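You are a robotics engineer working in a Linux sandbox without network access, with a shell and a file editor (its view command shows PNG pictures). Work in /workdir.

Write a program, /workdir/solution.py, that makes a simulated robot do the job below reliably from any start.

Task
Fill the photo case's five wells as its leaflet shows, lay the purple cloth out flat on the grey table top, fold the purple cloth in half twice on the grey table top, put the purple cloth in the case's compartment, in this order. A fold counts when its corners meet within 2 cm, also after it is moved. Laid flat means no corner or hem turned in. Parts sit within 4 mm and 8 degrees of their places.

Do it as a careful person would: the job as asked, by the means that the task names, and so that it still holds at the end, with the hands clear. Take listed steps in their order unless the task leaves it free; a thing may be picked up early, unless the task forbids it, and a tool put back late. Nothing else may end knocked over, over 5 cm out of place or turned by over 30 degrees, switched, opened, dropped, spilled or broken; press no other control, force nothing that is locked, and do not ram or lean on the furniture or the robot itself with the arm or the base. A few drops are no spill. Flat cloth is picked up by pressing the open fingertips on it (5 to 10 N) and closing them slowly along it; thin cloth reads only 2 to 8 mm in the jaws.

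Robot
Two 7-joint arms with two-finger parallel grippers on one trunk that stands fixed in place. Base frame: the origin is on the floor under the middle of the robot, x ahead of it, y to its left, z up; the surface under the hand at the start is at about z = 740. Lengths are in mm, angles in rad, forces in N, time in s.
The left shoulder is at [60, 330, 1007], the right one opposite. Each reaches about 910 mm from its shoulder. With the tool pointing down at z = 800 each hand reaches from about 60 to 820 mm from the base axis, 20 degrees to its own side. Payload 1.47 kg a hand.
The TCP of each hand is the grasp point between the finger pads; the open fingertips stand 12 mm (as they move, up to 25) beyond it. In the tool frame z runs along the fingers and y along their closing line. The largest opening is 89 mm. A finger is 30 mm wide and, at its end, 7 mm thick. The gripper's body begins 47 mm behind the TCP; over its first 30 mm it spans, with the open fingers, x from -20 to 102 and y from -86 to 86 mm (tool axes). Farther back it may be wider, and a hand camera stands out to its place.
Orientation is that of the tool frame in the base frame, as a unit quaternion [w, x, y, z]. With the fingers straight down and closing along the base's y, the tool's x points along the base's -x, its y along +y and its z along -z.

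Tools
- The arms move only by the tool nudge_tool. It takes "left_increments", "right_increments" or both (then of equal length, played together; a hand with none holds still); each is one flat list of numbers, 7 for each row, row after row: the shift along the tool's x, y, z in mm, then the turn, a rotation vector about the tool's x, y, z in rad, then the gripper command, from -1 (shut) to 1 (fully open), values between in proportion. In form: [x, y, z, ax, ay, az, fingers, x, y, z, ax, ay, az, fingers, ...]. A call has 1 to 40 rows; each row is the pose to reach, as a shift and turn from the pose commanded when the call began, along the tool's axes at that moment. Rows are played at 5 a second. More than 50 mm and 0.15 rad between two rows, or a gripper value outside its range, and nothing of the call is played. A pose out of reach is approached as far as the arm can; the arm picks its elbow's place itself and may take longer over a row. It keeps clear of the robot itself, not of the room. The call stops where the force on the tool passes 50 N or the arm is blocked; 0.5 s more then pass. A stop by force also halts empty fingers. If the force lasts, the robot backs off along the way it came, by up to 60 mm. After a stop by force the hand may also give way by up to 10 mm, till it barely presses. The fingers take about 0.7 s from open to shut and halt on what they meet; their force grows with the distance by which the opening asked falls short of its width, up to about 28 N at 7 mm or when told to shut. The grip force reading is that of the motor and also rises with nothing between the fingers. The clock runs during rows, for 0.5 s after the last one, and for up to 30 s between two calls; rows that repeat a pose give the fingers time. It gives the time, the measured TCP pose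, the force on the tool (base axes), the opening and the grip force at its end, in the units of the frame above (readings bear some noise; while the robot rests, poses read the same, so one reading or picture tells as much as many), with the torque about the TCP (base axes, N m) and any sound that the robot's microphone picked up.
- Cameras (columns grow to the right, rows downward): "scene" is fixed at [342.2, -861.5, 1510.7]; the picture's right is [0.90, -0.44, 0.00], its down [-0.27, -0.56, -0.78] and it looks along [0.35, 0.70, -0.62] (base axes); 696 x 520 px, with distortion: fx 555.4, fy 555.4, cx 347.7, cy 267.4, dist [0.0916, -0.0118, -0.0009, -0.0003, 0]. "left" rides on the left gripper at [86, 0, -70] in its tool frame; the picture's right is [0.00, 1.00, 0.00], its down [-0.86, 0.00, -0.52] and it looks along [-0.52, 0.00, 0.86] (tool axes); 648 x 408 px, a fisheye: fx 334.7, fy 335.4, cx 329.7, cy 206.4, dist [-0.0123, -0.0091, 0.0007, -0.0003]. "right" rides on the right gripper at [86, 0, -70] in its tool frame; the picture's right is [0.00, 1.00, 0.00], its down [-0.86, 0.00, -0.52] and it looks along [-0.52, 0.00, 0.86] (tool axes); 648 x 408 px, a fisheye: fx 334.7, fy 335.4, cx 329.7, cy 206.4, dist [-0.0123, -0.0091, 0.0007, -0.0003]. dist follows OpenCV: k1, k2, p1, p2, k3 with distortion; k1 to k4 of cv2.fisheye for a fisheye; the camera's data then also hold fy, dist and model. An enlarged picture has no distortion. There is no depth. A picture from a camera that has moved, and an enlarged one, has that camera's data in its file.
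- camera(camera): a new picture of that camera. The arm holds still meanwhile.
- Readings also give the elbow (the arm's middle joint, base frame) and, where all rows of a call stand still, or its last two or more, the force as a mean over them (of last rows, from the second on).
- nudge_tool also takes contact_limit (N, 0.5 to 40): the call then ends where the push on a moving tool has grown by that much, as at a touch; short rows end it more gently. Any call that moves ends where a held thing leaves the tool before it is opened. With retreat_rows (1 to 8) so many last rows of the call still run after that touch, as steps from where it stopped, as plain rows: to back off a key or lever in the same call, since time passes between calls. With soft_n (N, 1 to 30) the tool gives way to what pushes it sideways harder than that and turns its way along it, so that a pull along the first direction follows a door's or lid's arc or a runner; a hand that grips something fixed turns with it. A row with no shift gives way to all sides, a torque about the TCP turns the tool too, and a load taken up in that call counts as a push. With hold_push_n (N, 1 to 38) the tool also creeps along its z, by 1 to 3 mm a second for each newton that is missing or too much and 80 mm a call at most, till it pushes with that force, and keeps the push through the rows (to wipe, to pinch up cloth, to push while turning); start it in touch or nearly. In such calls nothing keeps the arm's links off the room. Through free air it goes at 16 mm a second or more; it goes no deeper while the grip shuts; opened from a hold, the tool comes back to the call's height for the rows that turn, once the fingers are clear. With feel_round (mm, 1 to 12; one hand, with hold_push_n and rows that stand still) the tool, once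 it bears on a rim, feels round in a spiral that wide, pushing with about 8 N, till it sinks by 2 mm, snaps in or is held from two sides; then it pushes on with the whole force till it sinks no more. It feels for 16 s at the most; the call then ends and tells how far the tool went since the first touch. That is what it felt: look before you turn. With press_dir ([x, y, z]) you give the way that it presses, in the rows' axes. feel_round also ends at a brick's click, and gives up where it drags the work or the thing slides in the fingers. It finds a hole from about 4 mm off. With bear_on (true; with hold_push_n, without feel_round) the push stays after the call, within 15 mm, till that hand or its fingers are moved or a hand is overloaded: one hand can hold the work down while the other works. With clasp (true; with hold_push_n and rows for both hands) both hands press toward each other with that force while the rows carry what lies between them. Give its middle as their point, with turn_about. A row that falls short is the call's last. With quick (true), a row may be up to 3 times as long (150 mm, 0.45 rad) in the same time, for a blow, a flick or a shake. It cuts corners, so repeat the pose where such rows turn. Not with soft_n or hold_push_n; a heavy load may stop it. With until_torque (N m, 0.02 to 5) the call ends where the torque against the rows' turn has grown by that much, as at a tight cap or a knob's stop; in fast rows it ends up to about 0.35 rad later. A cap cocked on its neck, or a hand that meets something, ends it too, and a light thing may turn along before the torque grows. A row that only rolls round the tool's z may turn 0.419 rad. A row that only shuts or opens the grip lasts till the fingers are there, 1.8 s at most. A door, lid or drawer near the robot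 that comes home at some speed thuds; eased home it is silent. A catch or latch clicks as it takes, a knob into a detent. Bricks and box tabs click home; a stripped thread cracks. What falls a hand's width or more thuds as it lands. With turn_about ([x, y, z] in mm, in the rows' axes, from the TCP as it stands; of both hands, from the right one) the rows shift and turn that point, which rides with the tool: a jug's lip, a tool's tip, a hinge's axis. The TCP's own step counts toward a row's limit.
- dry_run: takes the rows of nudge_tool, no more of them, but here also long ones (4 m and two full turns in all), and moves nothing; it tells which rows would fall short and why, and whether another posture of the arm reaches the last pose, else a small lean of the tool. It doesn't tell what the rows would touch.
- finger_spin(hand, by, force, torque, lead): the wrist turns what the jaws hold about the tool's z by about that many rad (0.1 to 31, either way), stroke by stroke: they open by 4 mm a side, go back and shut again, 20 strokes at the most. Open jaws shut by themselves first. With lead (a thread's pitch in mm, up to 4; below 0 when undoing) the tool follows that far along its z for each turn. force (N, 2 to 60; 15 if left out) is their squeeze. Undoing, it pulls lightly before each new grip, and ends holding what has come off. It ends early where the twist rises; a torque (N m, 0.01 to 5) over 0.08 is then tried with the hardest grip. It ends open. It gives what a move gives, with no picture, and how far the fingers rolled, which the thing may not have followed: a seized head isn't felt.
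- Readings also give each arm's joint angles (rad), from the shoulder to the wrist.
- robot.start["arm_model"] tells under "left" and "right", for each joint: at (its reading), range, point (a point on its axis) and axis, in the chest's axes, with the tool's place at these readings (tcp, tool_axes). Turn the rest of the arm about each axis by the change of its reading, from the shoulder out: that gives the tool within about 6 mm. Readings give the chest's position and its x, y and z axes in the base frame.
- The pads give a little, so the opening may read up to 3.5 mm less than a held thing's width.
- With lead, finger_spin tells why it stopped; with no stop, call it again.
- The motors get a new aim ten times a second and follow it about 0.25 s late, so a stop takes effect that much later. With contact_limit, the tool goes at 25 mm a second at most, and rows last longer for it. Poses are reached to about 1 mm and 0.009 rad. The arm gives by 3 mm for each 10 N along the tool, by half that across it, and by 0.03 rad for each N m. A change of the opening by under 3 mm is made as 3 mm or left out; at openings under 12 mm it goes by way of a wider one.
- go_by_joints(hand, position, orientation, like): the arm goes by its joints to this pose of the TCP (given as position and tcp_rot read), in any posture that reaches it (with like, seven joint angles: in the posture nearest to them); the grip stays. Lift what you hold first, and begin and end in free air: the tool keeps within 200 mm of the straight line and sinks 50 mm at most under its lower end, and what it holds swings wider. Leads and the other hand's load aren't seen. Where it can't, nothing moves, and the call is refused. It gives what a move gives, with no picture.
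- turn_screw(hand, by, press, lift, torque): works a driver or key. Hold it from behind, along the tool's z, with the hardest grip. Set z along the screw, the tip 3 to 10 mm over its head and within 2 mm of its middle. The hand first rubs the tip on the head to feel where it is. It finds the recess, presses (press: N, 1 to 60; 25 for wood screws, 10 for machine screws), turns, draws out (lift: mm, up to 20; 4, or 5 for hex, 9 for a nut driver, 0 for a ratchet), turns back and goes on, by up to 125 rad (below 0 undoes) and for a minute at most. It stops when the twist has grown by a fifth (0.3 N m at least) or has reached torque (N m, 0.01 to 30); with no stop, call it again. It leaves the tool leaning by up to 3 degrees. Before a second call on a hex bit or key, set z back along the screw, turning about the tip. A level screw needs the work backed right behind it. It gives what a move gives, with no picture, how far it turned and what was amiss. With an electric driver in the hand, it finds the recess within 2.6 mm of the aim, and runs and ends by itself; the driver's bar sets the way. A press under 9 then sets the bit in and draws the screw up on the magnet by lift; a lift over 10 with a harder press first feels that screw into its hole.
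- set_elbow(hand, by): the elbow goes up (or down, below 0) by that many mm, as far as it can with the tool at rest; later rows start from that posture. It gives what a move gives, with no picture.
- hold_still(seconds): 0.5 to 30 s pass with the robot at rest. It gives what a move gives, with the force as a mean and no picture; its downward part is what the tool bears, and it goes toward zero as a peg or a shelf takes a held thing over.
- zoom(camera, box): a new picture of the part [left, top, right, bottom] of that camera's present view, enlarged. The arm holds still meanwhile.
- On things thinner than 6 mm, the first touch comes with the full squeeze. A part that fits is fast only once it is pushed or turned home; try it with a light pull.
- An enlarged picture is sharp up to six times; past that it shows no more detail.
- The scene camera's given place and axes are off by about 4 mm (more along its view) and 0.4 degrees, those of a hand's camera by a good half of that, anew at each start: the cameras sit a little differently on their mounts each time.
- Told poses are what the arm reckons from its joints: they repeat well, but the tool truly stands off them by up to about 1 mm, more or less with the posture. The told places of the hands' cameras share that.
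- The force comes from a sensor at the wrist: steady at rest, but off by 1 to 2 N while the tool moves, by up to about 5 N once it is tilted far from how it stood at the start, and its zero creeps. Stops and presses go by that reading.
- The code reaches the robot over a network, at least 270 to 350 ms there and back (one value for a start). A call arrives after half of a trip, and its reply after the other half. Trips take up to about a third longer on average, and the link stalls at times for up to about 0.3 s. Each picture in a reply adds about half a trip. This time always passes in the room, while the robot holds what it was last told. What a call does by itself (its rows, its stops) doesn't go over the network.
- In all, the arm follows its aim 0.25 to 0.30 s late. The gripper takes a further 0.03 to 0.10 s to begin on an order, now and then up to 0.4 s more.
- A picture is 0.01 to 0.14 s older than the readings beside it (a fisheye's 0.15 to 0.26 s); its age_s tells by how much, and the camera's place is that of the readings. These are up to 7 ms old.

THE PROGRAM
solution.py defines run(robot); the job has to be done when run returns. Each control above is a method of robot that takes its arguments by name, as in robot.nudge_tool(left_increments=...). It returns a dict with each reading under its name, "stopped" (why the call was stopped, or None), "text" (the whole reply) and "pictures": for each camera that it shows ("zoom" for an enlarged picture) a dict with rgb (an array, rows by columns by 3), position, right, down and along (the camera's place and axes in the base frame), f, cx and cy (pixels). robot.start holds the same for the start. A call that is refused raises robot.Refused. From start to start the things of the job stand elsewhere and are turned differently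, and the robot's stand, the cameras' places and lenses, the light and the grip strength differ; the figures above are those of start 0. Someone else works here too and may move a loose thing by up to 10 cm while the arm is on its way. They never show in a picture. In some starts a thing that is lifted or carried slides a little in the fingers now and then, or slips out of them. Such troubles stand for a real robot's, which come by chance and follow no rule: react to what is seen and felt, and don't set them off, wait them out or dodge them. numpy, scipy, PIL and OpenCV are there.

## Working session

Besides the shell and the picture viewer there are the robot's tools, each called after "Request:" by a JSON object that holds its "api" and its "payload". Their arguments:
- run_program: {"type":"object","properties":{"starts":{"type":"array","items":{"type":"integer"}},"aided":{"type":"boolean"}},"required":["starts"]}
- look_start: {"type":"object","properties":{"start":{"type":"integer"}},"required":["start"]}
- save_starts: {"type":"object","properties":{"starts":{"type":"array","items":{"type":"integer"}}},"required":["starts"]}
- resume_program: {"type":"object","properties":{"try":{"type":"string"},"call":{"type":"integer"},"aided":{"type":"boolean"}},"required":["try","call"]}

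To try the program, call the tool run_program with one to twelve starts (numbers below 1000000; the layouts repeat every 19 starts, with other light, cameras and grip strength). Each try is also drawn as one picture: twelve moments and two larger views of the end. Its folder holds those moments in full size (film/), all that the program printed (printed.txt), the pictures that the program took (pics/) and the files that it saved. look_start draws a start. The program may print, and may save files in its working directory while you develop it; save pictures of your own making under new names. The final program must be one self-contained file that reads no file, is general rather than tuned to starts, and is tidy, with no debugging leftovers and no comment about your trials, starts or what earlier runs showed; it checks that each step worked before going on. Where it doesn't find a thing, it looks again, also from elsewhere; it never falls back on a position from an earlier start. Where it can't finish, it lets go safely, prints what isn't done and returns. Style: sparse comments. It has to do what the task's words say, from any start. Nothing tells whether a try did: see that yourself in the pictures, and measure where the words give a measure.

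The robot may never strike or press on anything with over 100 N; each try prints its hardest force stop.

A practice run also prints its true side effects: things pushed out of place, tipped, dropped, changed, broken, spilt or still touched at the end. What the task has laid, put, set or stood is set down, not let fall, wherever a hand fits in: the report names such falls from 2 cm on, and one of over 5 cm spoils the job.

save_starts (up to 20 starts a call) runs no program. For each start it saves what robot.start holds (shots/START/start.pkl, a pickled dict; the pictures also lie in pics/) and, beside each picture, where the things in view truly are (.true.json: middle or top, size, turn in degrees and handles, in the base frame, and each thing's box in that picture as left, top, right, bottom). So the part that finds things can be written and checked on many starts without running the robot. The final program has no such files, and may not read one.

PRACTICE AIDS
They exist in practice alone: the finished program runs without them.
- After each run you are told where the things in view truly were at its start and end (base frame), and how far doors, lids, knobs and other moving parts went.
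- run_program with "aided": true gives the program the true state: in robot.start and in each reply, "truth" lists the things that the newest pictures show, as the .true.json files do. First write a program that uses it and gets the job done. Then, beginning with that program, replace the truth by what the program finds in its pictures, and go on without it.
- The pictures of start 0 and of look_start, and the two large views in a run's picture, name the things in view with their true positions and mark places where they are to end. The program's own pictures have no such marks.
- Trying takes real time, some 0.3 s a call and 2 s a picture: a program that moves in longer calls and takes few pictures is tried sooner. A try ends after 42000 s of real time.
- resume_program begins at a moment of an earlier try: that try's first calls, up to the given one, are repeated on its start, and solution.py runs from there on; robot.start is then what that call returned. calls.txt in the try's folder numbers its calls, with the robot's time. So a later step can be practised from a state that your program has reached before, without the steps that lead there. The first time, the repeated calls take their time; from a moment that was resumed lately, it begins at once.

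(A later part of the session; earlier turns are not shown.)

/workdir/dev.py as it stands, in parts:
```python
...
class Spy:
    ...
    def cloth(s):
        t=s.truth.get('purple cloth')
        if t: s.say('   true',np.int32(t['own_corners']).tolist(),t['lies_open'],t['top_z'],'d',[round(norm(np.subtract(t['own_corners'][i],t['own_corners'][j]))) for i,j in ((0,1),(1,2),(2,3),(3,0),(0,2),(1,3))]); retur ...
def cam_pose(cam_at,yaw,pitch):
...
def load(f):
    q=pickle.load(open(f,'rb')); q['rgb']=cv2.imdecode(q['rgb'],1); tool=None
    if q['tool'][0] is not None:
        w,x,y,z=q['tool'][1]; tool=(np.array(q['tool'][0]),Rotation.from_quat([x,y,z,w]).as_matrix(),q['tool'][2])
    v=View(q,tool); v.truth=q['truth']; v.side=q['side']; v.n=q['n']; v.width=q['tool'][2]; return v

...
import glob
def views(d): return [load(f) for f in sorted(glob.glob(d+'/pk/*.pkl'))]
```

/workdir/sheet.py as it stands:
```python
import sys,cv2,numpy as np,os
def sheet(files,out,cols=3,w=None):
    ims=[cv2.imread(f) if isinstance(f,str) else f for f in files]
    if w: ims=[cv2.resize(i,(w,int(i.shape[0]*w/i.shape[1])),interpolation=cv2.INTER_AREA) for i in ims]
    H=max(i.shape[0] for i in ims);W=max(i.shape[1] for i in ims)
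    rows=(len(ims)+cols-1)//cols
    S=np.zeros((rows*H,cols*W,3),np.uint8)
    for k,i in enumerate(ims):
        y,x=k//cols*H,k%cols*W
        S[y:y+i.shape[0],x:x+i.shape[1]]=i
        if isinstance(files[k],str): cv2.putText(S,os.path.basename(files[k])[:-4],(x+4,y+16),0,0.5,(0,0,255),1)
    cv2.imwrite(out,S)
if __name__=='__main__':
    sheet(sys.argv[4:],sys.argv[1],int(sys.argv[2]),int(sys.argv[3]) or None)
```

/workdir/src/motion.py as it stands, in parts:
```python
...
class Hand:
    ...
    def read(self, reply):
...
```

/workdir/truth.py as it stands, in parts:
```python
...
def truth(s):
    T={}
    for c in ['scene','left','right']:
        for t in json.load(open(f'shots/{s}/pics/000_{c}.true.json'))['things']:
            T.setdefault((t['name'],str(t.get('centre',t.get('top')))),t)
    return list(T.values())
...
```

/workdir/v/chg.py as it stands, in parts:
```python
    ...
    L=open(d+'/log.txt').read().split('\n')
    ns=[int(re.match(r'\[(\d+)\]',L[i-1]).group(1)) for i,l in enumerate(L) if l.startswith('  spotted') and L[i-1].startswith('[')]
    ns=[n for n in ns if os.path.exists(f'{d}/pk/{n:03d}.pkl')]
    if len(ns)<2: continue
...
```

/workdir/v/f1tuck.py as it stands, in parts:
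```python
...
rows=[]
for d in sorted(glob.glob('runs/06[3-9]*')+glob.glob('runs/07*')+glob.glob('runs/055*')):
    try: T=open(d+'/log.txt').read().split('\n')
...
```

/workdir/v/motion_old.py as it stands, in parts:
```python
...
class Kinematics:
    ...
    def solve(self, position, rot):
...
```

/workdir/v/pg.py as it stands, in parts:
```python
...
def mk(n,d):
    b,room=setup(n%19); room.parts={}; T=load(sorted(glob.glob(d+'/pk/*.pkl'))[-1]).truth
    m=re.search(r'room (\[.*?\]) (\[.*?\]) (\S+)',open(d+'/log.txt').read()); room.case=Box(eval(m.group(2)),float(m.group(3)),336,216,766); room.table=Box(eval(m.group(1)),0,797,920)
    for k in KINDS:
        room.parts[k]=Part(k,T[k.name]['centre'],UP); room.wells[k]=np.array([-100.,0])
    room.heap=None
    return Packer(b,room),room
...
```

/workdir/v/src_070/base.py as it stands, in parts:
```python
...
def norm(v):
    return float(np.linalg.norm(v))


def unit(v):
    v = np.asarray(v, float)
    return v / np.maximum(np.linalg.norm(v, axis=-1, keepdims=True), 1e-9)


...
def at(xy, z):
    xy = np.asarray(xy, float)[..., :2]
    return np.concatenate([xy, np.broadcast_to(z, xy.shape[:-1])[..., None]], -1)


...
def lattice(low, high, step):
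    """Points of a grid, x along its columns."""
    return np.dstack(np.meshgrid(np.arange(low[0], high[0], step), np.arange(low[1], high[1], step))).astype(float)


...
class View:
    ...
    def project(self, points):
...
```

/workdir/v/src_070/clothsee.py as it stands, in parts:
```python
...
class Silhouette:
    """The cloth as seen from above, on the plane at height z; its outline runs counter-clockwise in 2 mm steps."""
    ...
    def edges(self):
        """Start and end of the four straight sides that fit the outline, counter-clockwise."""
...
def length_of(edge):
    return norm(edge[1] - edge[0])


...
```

```bash
cd /workdir; cat > v/scrop.py <<'E'
from dev import *
from sheet import sheet
import re
items=[]
for d in sorted(glob.glob('runs/06[3-9]*')):
    if not os.path.exists(d+'/log.txt'): continue
    T=open(d+'/log.txt').read().split('\n'); n=0; seen=False
    for i,l in enumerate(T):
        m=re.match(r'\[(\d+)\]',l)
        if m: n=int(m[1])
        if l.startswith('  F1Z'): seen=False
        if l.startswith('survey') and 42<float(l.split(']')[1].split()[0])<56 and not seen and any(x.startswith('  F1Z') for x in T[max(0,i-14):i]):
            seen=True
            v=load(f'{d}/pk/{n:03d}.pkl'); C=np.array(v.truth['purple cloth']['own_corners'])
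            sh=Silhouette(v,np.array(eval(l.split(']')[0][7:]+']')),745)
            ks=np.linalg.norm(sh.edges[:,None,0]-C[:,:2],axis=2).argmin(0)
            for k in set(ks):
                if (ks==k).sum()!=2: continue
                c=sh.edges[k,0]; a=unit(sh.edges[k,1]-c); b=unit(sh.edges[k-1,0]-c)
                if length_of(sh.edges[k])<250: a,b=b,a
                g=lattice((-15,-15),(65,65),0.4); P=c+g[...,:1]*a+g[...,1:]*b
                px=v.project(at(P,745)).astype(np.float32); im=cv2.remap(v.rgb,px[...,0],px[...,1],cv2.INTER_CUBIC)[:,:,::-1].astype(float)
                im=cv2.GaussianBlur(im,(0,0),1.2)
                m=np.median(im[60:140,60:140],axis=(0,1)); im=np.clip((im/m-1)*3*128+128,0,255).astype(np.uint8).copy()
                Q=C[ks==k]; miss=norm(Q[0]-Q[1])
                for q in Q:
                    cv2.circle(im,tuple(np.int32((np.linalg.solve(np.array([a,b]).T,q[:2]-c)+15)/0.4).tolist()),2,(0,255,0),-1)
                cv2.putText(im,f"{d[6:8]}_{d[-3:]} {miss:.0f} z{Q[0,2]-741:.0f},{Q[1,2]-741:.0f}",(40,192),0,.5,(0,0,255),1)
                items.append((miss,im,d,n))
items.sort(key=lambda t:-t[0]); print(len(items),[round(t[0]) for t in items])
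pickle.dump(items,open('v/scrop.pkl','wb'))
sheet([t[1] for t in items[:48]],'v/a.png',8,200)
E
./py v/scrop.py
```

```text
72 [31, 29, 26, 26, 23, 22, 19, 19, 18, 18, 16, 14, 14, 11, 9, 9, 9, 8, 7, 7, 7, 7, 7, 7, 7, 7, 6, 6, 6, 6, 6, 6, 6, 6, 6, 5, 5, 5, 5, 5, 5, 5, 5, 5, 5, 5, 5, 5, 5, 4, 4, 4, 4, 4, 4, 4, 4, 4, 4, 4, 3, 3, 3, 3, 2, 2, 2, 2, 2, 2, 2, 2]
```

View /workdir/v/a.png

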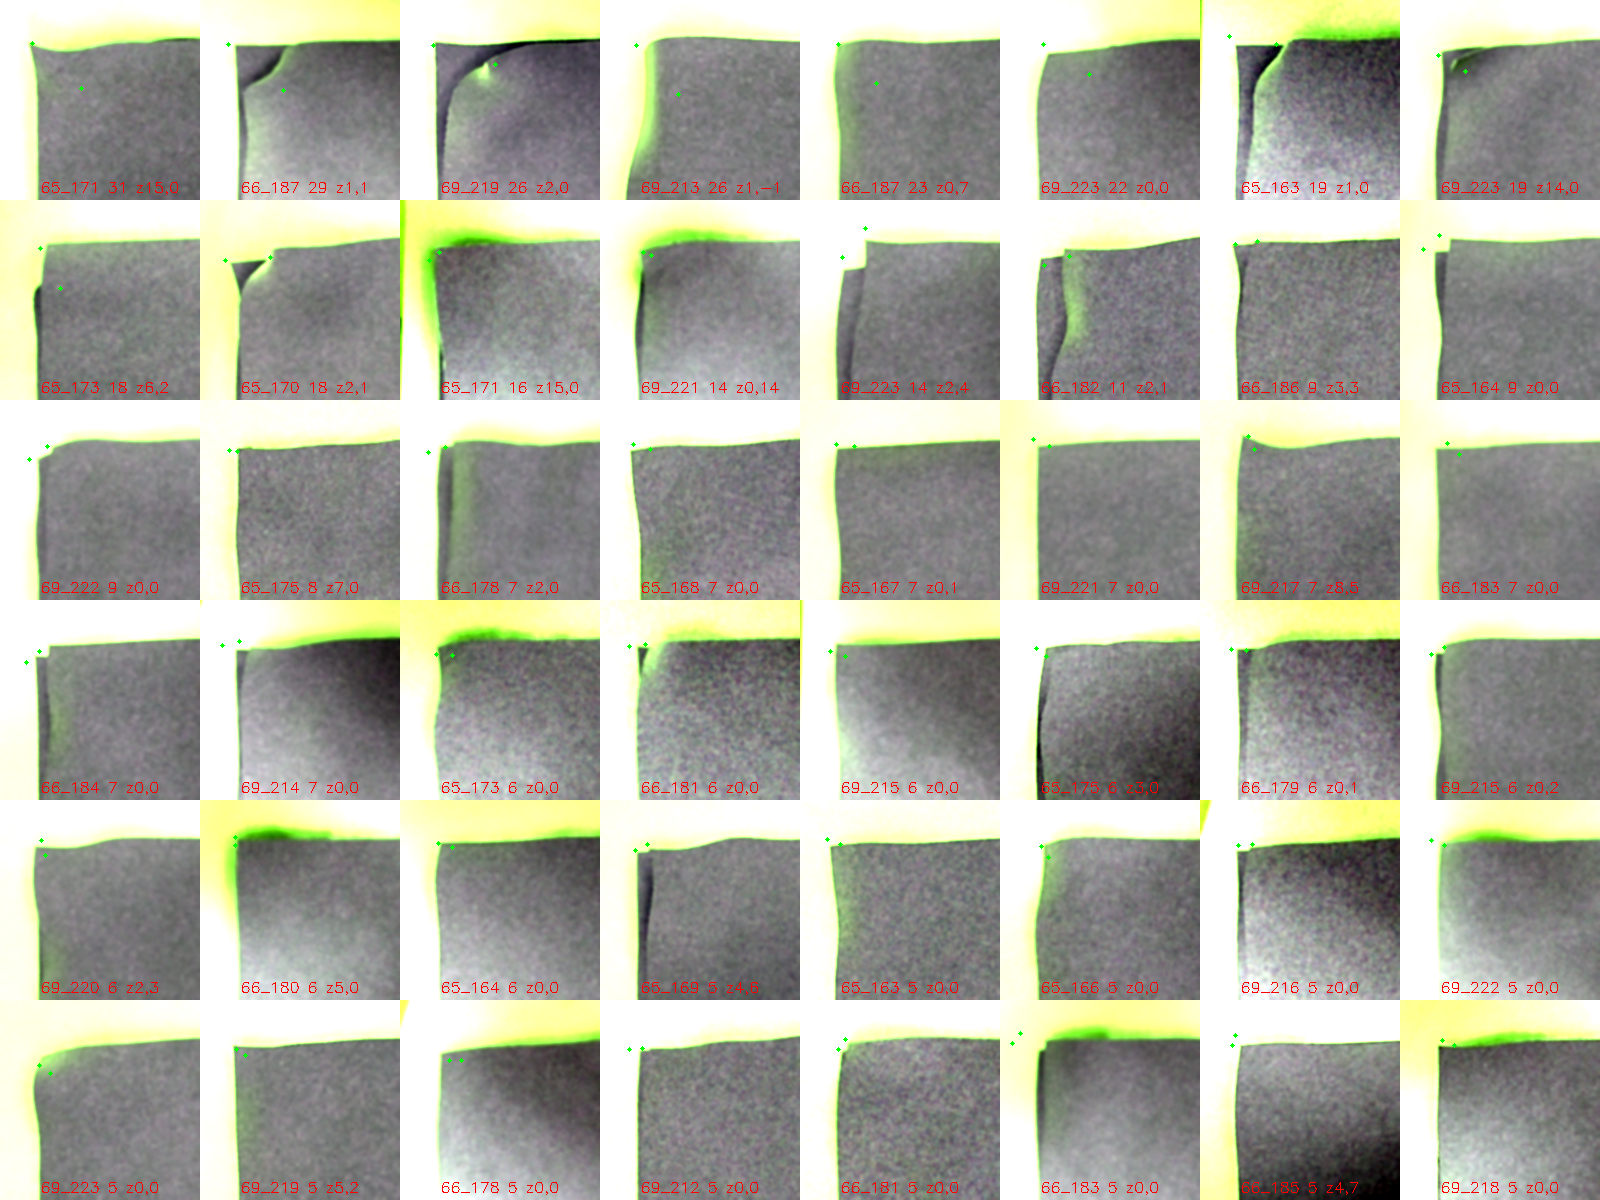

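```bash
cd /workdir; cat > v/t.py <<'E'
from dev import *
items=pickle.load(open('v/scrop.pkl','rb'))
for miss,_,d,n in items[:9]:
    fs=sorted(glob.glob(d+'/pk/*.pkl')); ns=[int(f[-7:-4]) for f in fs]; k=ns.index(n)
    v=load(fs[k+1]); C=np.array(load(fs[k]).truth['purple cloth']['own_corners'])
    print(d,n,ns[k+1],v.side,round(miss),v.origin.round(),v.project(C).round().tolist())
print(load(fs[k]).truth['purple cloth'])
E
./py v/t.py
```

```text
runs/065_start171 236 238 left 31 [487. 254. 903.] [[601.0, 175.0], [64.0, 180.0], [74.0, 174.0], [560.0, 188.0]]
runs/066_start187 254 258 left 29 [426. 334. 890.] [[63.0, 155.0], [94.0, 175.0], [593.0, 149.0], [575.0, 174.0]]
runs/069_start219 272 276 left 26 [426. 287. 890.] [[65.0, 151.0], [95.0, 156.0], [603.0, 154.0], [596.0, 154.0]]
runs/069_start213 314 318 left 26 [437. 242. 890.] [[588.0, 153.0], [559.0, 175.0], [65.0, 143.0], [62.0, 144.0]]
runs/066_start187 254 258 left 23 [426. 334. 890.] [[63.0, 155.0], [94.0, 175.0], [593.0, 149.0], [575.0, 174.0]]
runs/069_start223 232 236 left 22 [447. 239. 890.] [[593.0, 161.0], [90.0, 171.0], [66.0, 158.0], [593.0, 147.0]]
runs/065_start163 122 126 left 19 [439. 256. 904.] [[70.0, 168.0], [90.0, 171.0], [591.0, 168.0], [586.0, 170.0]]
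runs/069_start223 424 429 right 19 [491.  24. 890.] [[66.0, 155.0], [590.0, 172.0], [593.0, 153.0], [71.0, 158.0]]
runs/065_start173 259 262 right 18 [322.  29. 874.] [[599.0, 134.0], [72.0, 158.0], [57.0, 137.0], [605.0, 135.0]]
{'name': 'purple cloth', 'centre': [490.0, 71.0, 741.0], 'corners': [[368.0, 221.0, 741.0], [456.0, -115.0, 743.0], [622.0, -72.0, 741.0], [535.0, 259.0, 742.0]], 'top_z': 749.0, 'own_corners': [[370.0, 215.0, 741.0], [469.0, -103.0, 747.0], [456.0, -115.0, 743.0], [368.0, 221.0, 741.0]], 'lies_open': 0.52}
```

```bash
cd /workdir; cat > v/t.py <<'E'
from dev import *
from sheet import sheet
items=pickle.load(open('v/scrop.pkl','rb')); ims=[]; done=set()
for miss,_,d,n in items[:12]+items[30:36]:
    if (d,n) in done: continue
    done.add((d,n))
    fs=sorted(glob.glob(d+'/pk/*.pkl')); ns=[int(f[-7:-4]) for f in fs]; k=ns.index(n)
    v=load(fs[k+1]); T=load(fs[k]).truth['purple cloth']; C=np.array(T['own_corners']); P=v.project(C)
    for side in (0,1):
        sel=(P[:,0]>324)==side
        if sel.sum()!=2: continue
        x,y=(0,100) if not side else (488,100)
        im=cv2.resize(v.rgb[y:y+110,x:x+160,::-1],None,fx=2.5,fy=2.5,interpolation=cv2.INTER_CUBIC)
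        for p in P[sel]: cv2.circle(im,tuple(np.int32((p-[x,y])*2.5).tolist()),2,(0,255,0),-1)
        cv2.putText(im,f"{d[6:8]}_{d[-3:]} {norm(C[sel][0]-C[sel][1]):.0f} top{T['top_z']-741:.0f}",(10,20),0,.6,(0,0,255),2); ims.append(im)
sheet(ims[:24],'v/a.png',4,400)
E
./py v/t.py
```

```text
(no output)
```

View /workdir/v/a.png

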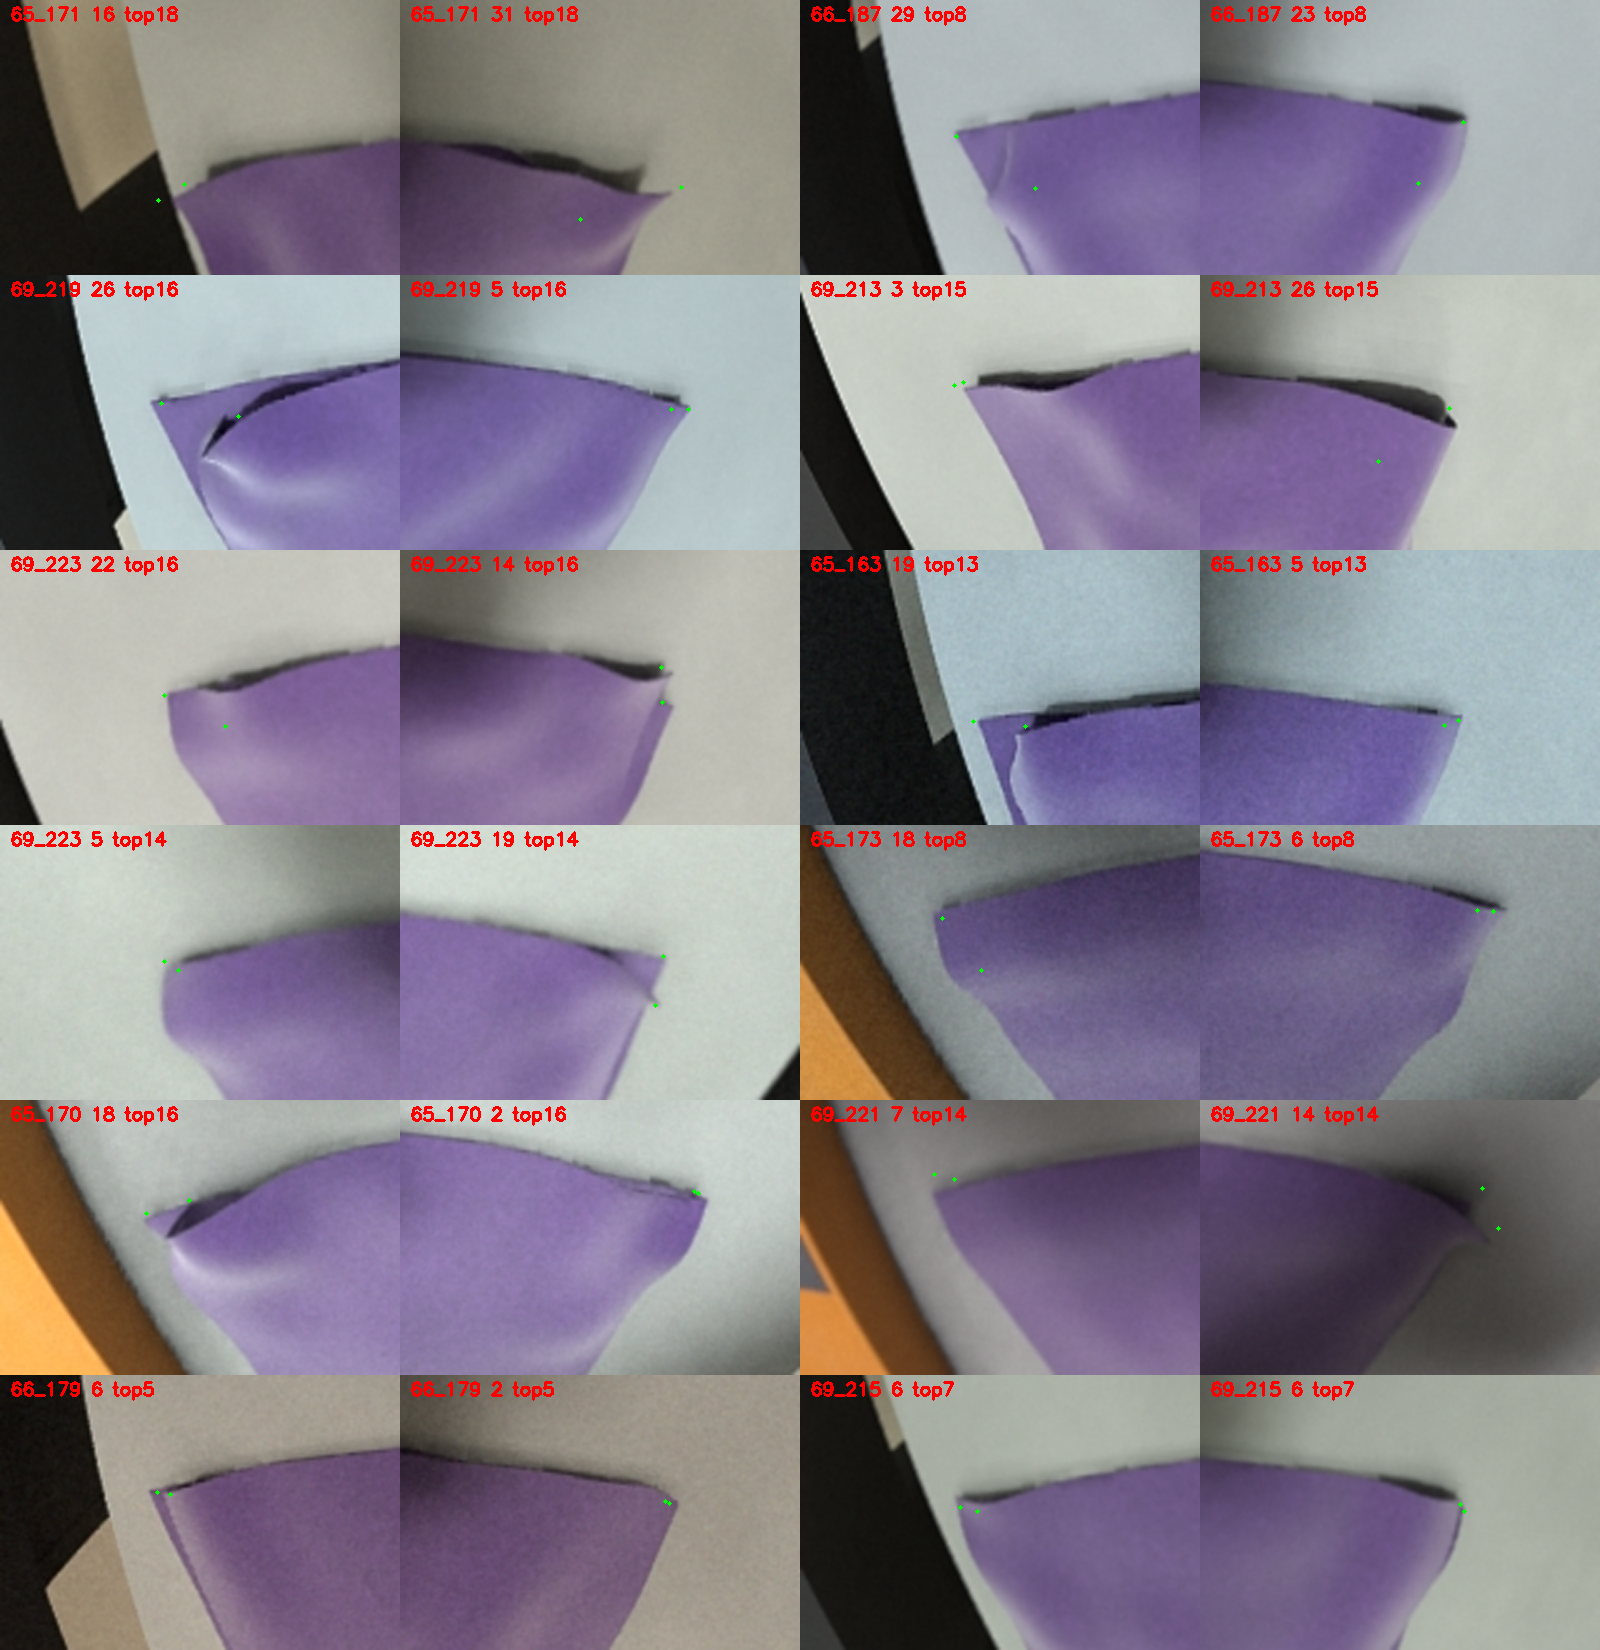

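```bash
cd /workdir; grep -E "F1Z|STRIP|REP|CURL|IRON|curls|PHASE|oblong" runs/069_start223/log.txt | cut -c1-170 | tail -48; grep -hE "IRON" runs/069*/log.txt | cut -c1-100 | awk '{print $4,$5,$8}' | tr '\n' ';'; P=runs/070_start227/pics; python3 sheet.py v/b.png 2 800 $P/244_zoom.png $P/247_zoom.png $P/271_zoom.png $P/288_zoom.png
```

```text
  oblong [320.8, 338.7, 339.5, 345.6] 6.0 6.5906997 -9.196899
  oblong [344.5, 344.7, 344.7, 346.1] 2.1969 3.5969 -5.3938
  oblong [344.1, 344.6, 344.9, 345.9] 2.1969 3.1969 -10.0
  curls [([224.0, 190.0], np.float64(1.2)), ([400.0, -107.0], np.float64(12.6)), ([699.0, 65.0], np.float64(-1.5)), ([524.0, 362.0], np.float64(-11.7))] [np.float64(0.0),
  CURL [(1, 0), (13, 12), (-2, 0), (-12, 4)] 0.0
  IRON [224.2, 190.0] 1.2 2.1 [0.4, 0.6, 1.0]
  IRON [524.4, 361.8] -11.7 1.6 [-0.2, 0.2, 0.5]
  oblong [343.5, 344.3, 344.6, 346.0] 2.1969 3.1969 -5.7938
PHASE fold the cloth
  F1Z ['B0', 'B12', 'T0', 'T1']
  oblong [170.7, 173.7, 340.5, 354.7] 2.0 4.2 -11.587599
PHASE fold the cloth again
  STRIP lat [11.0, -0.0, -11.0, 0.0] along [167.0, 175.0, -155.0, -174.0] z [4.0, 2.0, 0.0, 0.0] inset 10
  oblong [166.3, 168.2, 329.3, 358.0] 6.1969 6.5906997 -15.0
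  oblong [166.3, 168.2, 329.3, 358.0] 6.1969 6.5906997 -15.0
PHASE fold the cloth again
  STRIP lat [15.0, 2.0, -14.0, -3.0] along [156.0, 175.0, -155.0, -176.0] z [1.0, 2.0, 0.0, 0.0] inset 20
  REP seen fwd [30.0, -10.0, -17.0, -3.0] lat [57.0, -29.0, -61.0, 33.0] z [1.0, 0.0, 1.0, 0.0] max 127 [88.8, 32.0]
  oblong [164.6, 185.5, 186.7, 201.4] 15.378298 15.378298 -20.396896
  oblong [164.6, 185.5, 186.7, 201.4] 15.378298 15.378298 -20.396896
PHASE again
  oblong [327.9, 333.6, 337.6, 348.4] 6.0 5.0 -17.984497
  oblong [340.6, 343.1, 344.9, 346.2] 3.1969 4.0 -11.393799
  oblong [340.3, 342.6, 343.9, 346.1] 2.1969 3.1969 -22.1969
  oblong [340.7, 343.0, 343.9, 347.3] 3.0 4.0 -13.590698
  oblong [342.5, 345.2, 345.2, 347.2] 2.1969 2.1969 -14.181398
  oblong [344.9, 345.2, 345.3, 346.4] 2.0 2.0 -6.1969
  oblong [344.9, 345.2, 345.3, 346.4] 2.0 2.0 -6.1969
  curls [([221.0, 186.0], np.float64(5.5)), ([398.0, -110.0], np.float64(10.5)), ([696.0, 62.0], np.float64(-0.8)), ([520.0, 360.0], np.float64(12.9))] [np.float64(3.9), 
  CURL [(6, 8), (10, 11), (-1, 0), (13, 14)] 1.9
  IRON [220.6, 186.0] 5.5 2.0 [-0.5, 0.4, 1.3]
  oblong [344.9, 345.2, 345.3, 346.7] 2.1969 2.1969 -6.3938
PHASE fold the cloth
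  F1Z ['T0', 'T11', 'B5', 'B14']
  oblong [171.9, 172.8, 339.9, 350.3] 2.8 2.8 -7.7969
PHASE fold the cloth again
  STRIP lat [-4.0, 2.0, -1.0, 2.0] along [163.0, 174.0, -170.0, -174.0] z [14.0, 0.0, 0.0, 0.0] inset 14
  REP seen fwd [18.0, -7.0, -9.0, -2.0] lat [-9.0, 5.0, -1.0, 6.0] z [-1.0, 1.0, 2.0, 2.0] max 29 [88.8, 32.0]
  oblong [170.3, 170.7, 173.5, 174.3] 2.0 2.1969 -4.0
PHASE put the cloth in the compartment
  oblong [170.3, 170.7, 173.5, 174.3] 2.0 2.1969 -4.0
  REP seen fwd [2.0, -0.0, -1.0, -0.0] lat [-6.0, 5.0, -1.0, 1.0] z [0.0, 3.0, 4.0, 3.0] max 12 [88.4, 32.0]
  oblong [169.2, 169.5, 170.6, 170.8] 2.0 2.0 -4.1969
PHASE put the cloth in the compartment
  oblong [169.2, 169.5, 170.6, 170.8] 2.0 2.0 -4.1969
  REP seen fwd [1.0, -1.0, -1.0, 1.0] lat [-3.0, 4.0, -2.0, 1.0] z [5.0, 9.0, 10.0, 10.0] max 8 [88.4, 88.8]
  oblong [170.4, 170.6, 171.1, 174.0] 2.0 2.0 -4.3938
PHASE check
-1.0 1.6 0.5];-1.5 1.7 1.1];0.7 1.2 1.2];1.7 1.2 1.0];2.8 1.3 1.1];-1.9 1.5 0.4];1.0 1.6 0.9];1.4 1.5 0.8];5.8 1.5 1.1];3.0 1.3 2.2];1.2 0.6 0.9];4.1 1.4 0.7];1.7 1.5 1.0];3.0 1.4 0.7];2.5 1.2 0.8];-0.3 1.5 1.0];1.8 1.1 1.0];-3.0 -0.1 1.2];-1.2 1.7 0.6];-2.5 0.9 0.3];5.9 1.5 0.3];1.6 1.1 0.4];-1.0 1.0 0.8];-0.5 1.2 1.2];1.3 1.2 0.9];4.3 0.9 0.9];5.8 1.2 0.9];-1.3 1.5 0.9];5.3 1.6 1.2];0.1 1.5 1.3];1.2 1.3 1.8];0.7 1.1 1.6];-0.2 1.7 0.5];-1.2 2.0 0.3];1.6 1.5 0.8];1.2 2.1 1.0];-11.7 1.6 0.5];5.5 2.0 1.3];
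```

View /workdir/v/b.png

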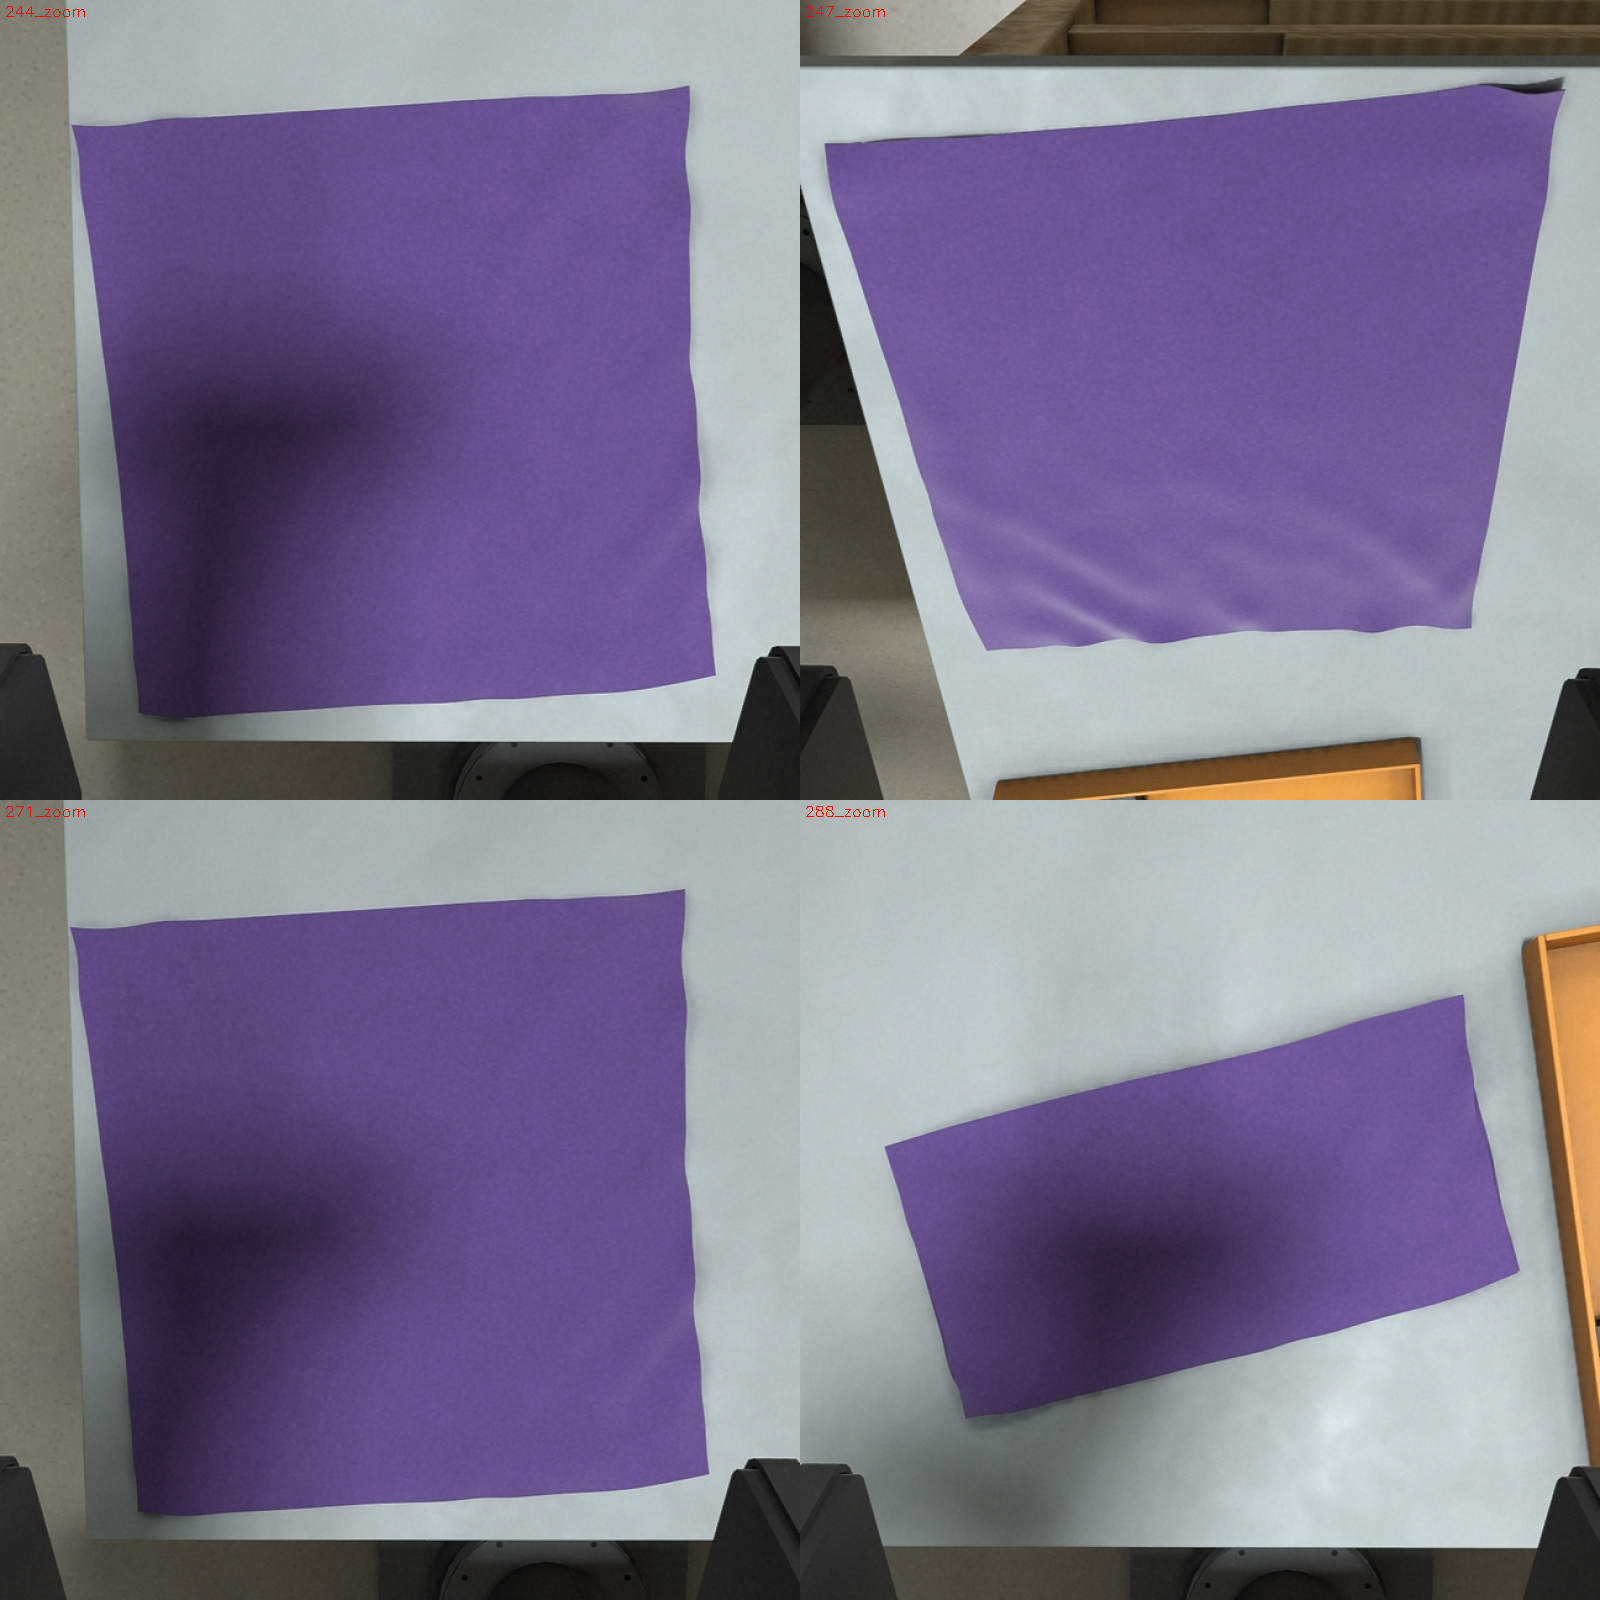

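```bash
cd /workdir; sed -n '388,436p' runs/070_start230/calls.txt | cut -c1-220; ls runs/070_start230/ runs/070_start230/film; cat fake.py | head -90
```

```text
388 991.1 s nudge_tool
389 991.5 s camera
390 998.3 s nudge_tool
391 998.6 s camera
392 1002.8 s nudge_tool
393 1004.3 s nudge_tool
394 1006.0 s nudge_tool
395 1007.7 s nudge_tool
396 1014.7 s nudge_tool
397 1018.0 s nudge_tool
398 1019.4 s nudge_tool
399 1021.1 s nudge_tool
400 1021.5 s camera
401 1024.3 s nudge_tool
402 1024.7 s camera
403 1025.4 s zoom
404 1028.4 s nudge_tool
405 1030.7 s nudge_tool
406 1031.2 s camera
407 1034.0 s nudge_tool
408 1036.2 s nudge_tool
409 1036.6 s camera
410 1039.5 s nudge_tool
411 1041.7 s nudge_tool
412 1042.1 s camera
413 1047.9 s nudge_tool
414 1048.3 s camera
415 1052.4 s nudge_tool
416 1053.9 s nudge_tool
417 1055.7 s nudge_tool
418 1057.4 s nudge_tool
419 1062.1 s nudge_tool
420 1065.5 s nudge_tool
421 1066.9 s nudge_tool
422 1068.6 s nudge_tool
423 1069.0 s camera
424 1071.8 s nudge_tool
425 1072.2 s camera
426 1072.7 s zoom
427 1075.7 s nudge_tool
428 1079.4 s nudge_tool
429 1079.8 s camera
430 1082.9 s nudge_tool
431 1084.8 s nudge_tool
432 1085.2 s zoom
433 1088.0 s nudge_tool
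434 1088.4 s zoom
435 1091.0 s nudge_tool
436 1091.4 s camera
runs/070_start230/:
calls.txt
film
film.png
pics
printed.txt
solution.py

runs/070_start230/film:
00_0s.png
01_42s.png
02_82s.png
03_111s.png
04_164s.png
05_249s.png
06_355s.png
07_512s.png
08_707s.png
09_832s.png
10_974s.png
11_1113s.png
"""offline planner test with a fake robot and synthetic cloth"""
exec(open("/workdir/lay.py").read().split("if _"+"_name")[0])
import time
class Poly:
    """a view that shows a purple polygon"""
    def __init__(s,pts): s.p=np.array(pts,float)
    def tone(s,P):
        inside=Prism(s.p,0).gap(P)<0
        return np.where(inside[...,None],[0.3,-0.5,-0.5],[0,0,0])
def setup(n):
    T=truth(n)
    class Api: start=pickle.load(open(f'/workdir/shots/{n}/start.pkl','rb'))
    b=Robot(Api); room=Room(b)
    room.table=Box(T['grey table top']['top'],0,797,920); c=T['orange photo case']
    room.case=Box(c['centre'],bearing(np.subtract(T["case's compartment"]['top'],c['centre'])),336,216,766)
    if n==3: room.case=Box([479,-105],83.7,336,216,766)
    for k,t in T.items():
        if 'leaflet' in k: room.leaflet=Box(t['centre'],t['yaw'],*t['size'][:2],1010)
    for k,y in zip(KINDS,(-70,-35,0,35,70)): room.parts[k]=Part(k,at(room.case.point([-90,y]),752+k.height/2),UP)
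    return b,room
class F(Folder):
    def pinch(s,grasp,route,shape=None,closing=0): s.got=(grasp,route); return False
    scoop=nip=touch=pinch_doubled=pinch
def spy(f):
    old=f.planner.best_way
    def bw(*a,**k): f.way=old(*a,**k); return f.way
    f.planner.best_way=bw
def sil(box): return Silhouette(Poly(box.corners()),box.centre,742)
def heap(n):
    s=[s for s in pickle.load(open('v/set.pkl','rb')) if s['k']==0 and int(s['d'].split('start')[1])%19==n][-1]
    v=load(f"{s['d']}/pk/{s['n']:03d}.pkl"); first=[load(g) for g in sorted(glob.glob(s['d']+'/pk/*.pkl'))[:2]]; v.cast=colour_cast([g for g in first if g.side==v.side][0])
    print('  true',s['C'][[1,0],:2].round().tolist()); return Silhouette(v,s['c'],742)
if __name__=='__main__':
  for n in map(int,sys.argv[1:]):
    b,room=setup(n); f=F(b,room); spy(f); print('== layout',n,'comp',room.compartment().centre.round(),round(room.case.yaw),'brink',round(room.table.centre[0]-398),'left',round(room.table.centre[1]+460)); t=time.time()
    box=Box(truth(n)['purple cloth']['centre'],20,190,170)
    for i in range(int(os.environ.get('R',3))):
        f.hems=(lambda sh,ins,a=f.way[2]+180*(i==1): [(d+5*(abs(wrap(bearing(sp[1][0]-sp[0][0])-90-a))>45),sp) for d,sp in Folder.hems(f,sh,ins)]) if i else f.hems
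        if not f.spread(sil(box) if i else heap(n),0,False,18): print('NO SPREAD'); break
        box=Box(f.way[1]-150*heading(f.way[2]),f.way[2],340,340)
    for sg in (1,-1):
        if not f.square_up(Silhouette(Poly(box.corners()+sg*8*np.outer([1,1,-1,-1],box.axes[0])),box.centre,742)): print('NO SQUARE')
    if not f.fold(sil(box)): print('NO FOLD1'); continue
    box=Box(f.way[1]-70*heading(f.way[2]),f.way[2],168,340)
    f.ahead=f.way[2]
    if not f.smooth_strip(sil(Box(box.centre,box.yaw,168,230))): print('NO SMOOTH')
    if not f.fold_again(sil(box)): print('NO FOLD2'); continue
    box=Box(f.way[1]-70*heading(f.way[2]),f.way[2],165,168); f.ahead=f.way[2]
    b.rearrange=lambda g:0; room.look_for_case=lambda:0
    for low in (True,False):
        f.low_nose=low
        if not f.tidy(sil(box)): print('NO TIDY')
    if f.way: box=Box(f.way[1]-70*heading(f.way[2]),f.way[2],165,168); f.ahead=f.way[2]
    f.tidied=True; f.low_nose=False
    for _ in range(2):
        if not f.stow(sil(box)): print('NO STOW')
    print('  %.1fs'%(time.time()-t))
```

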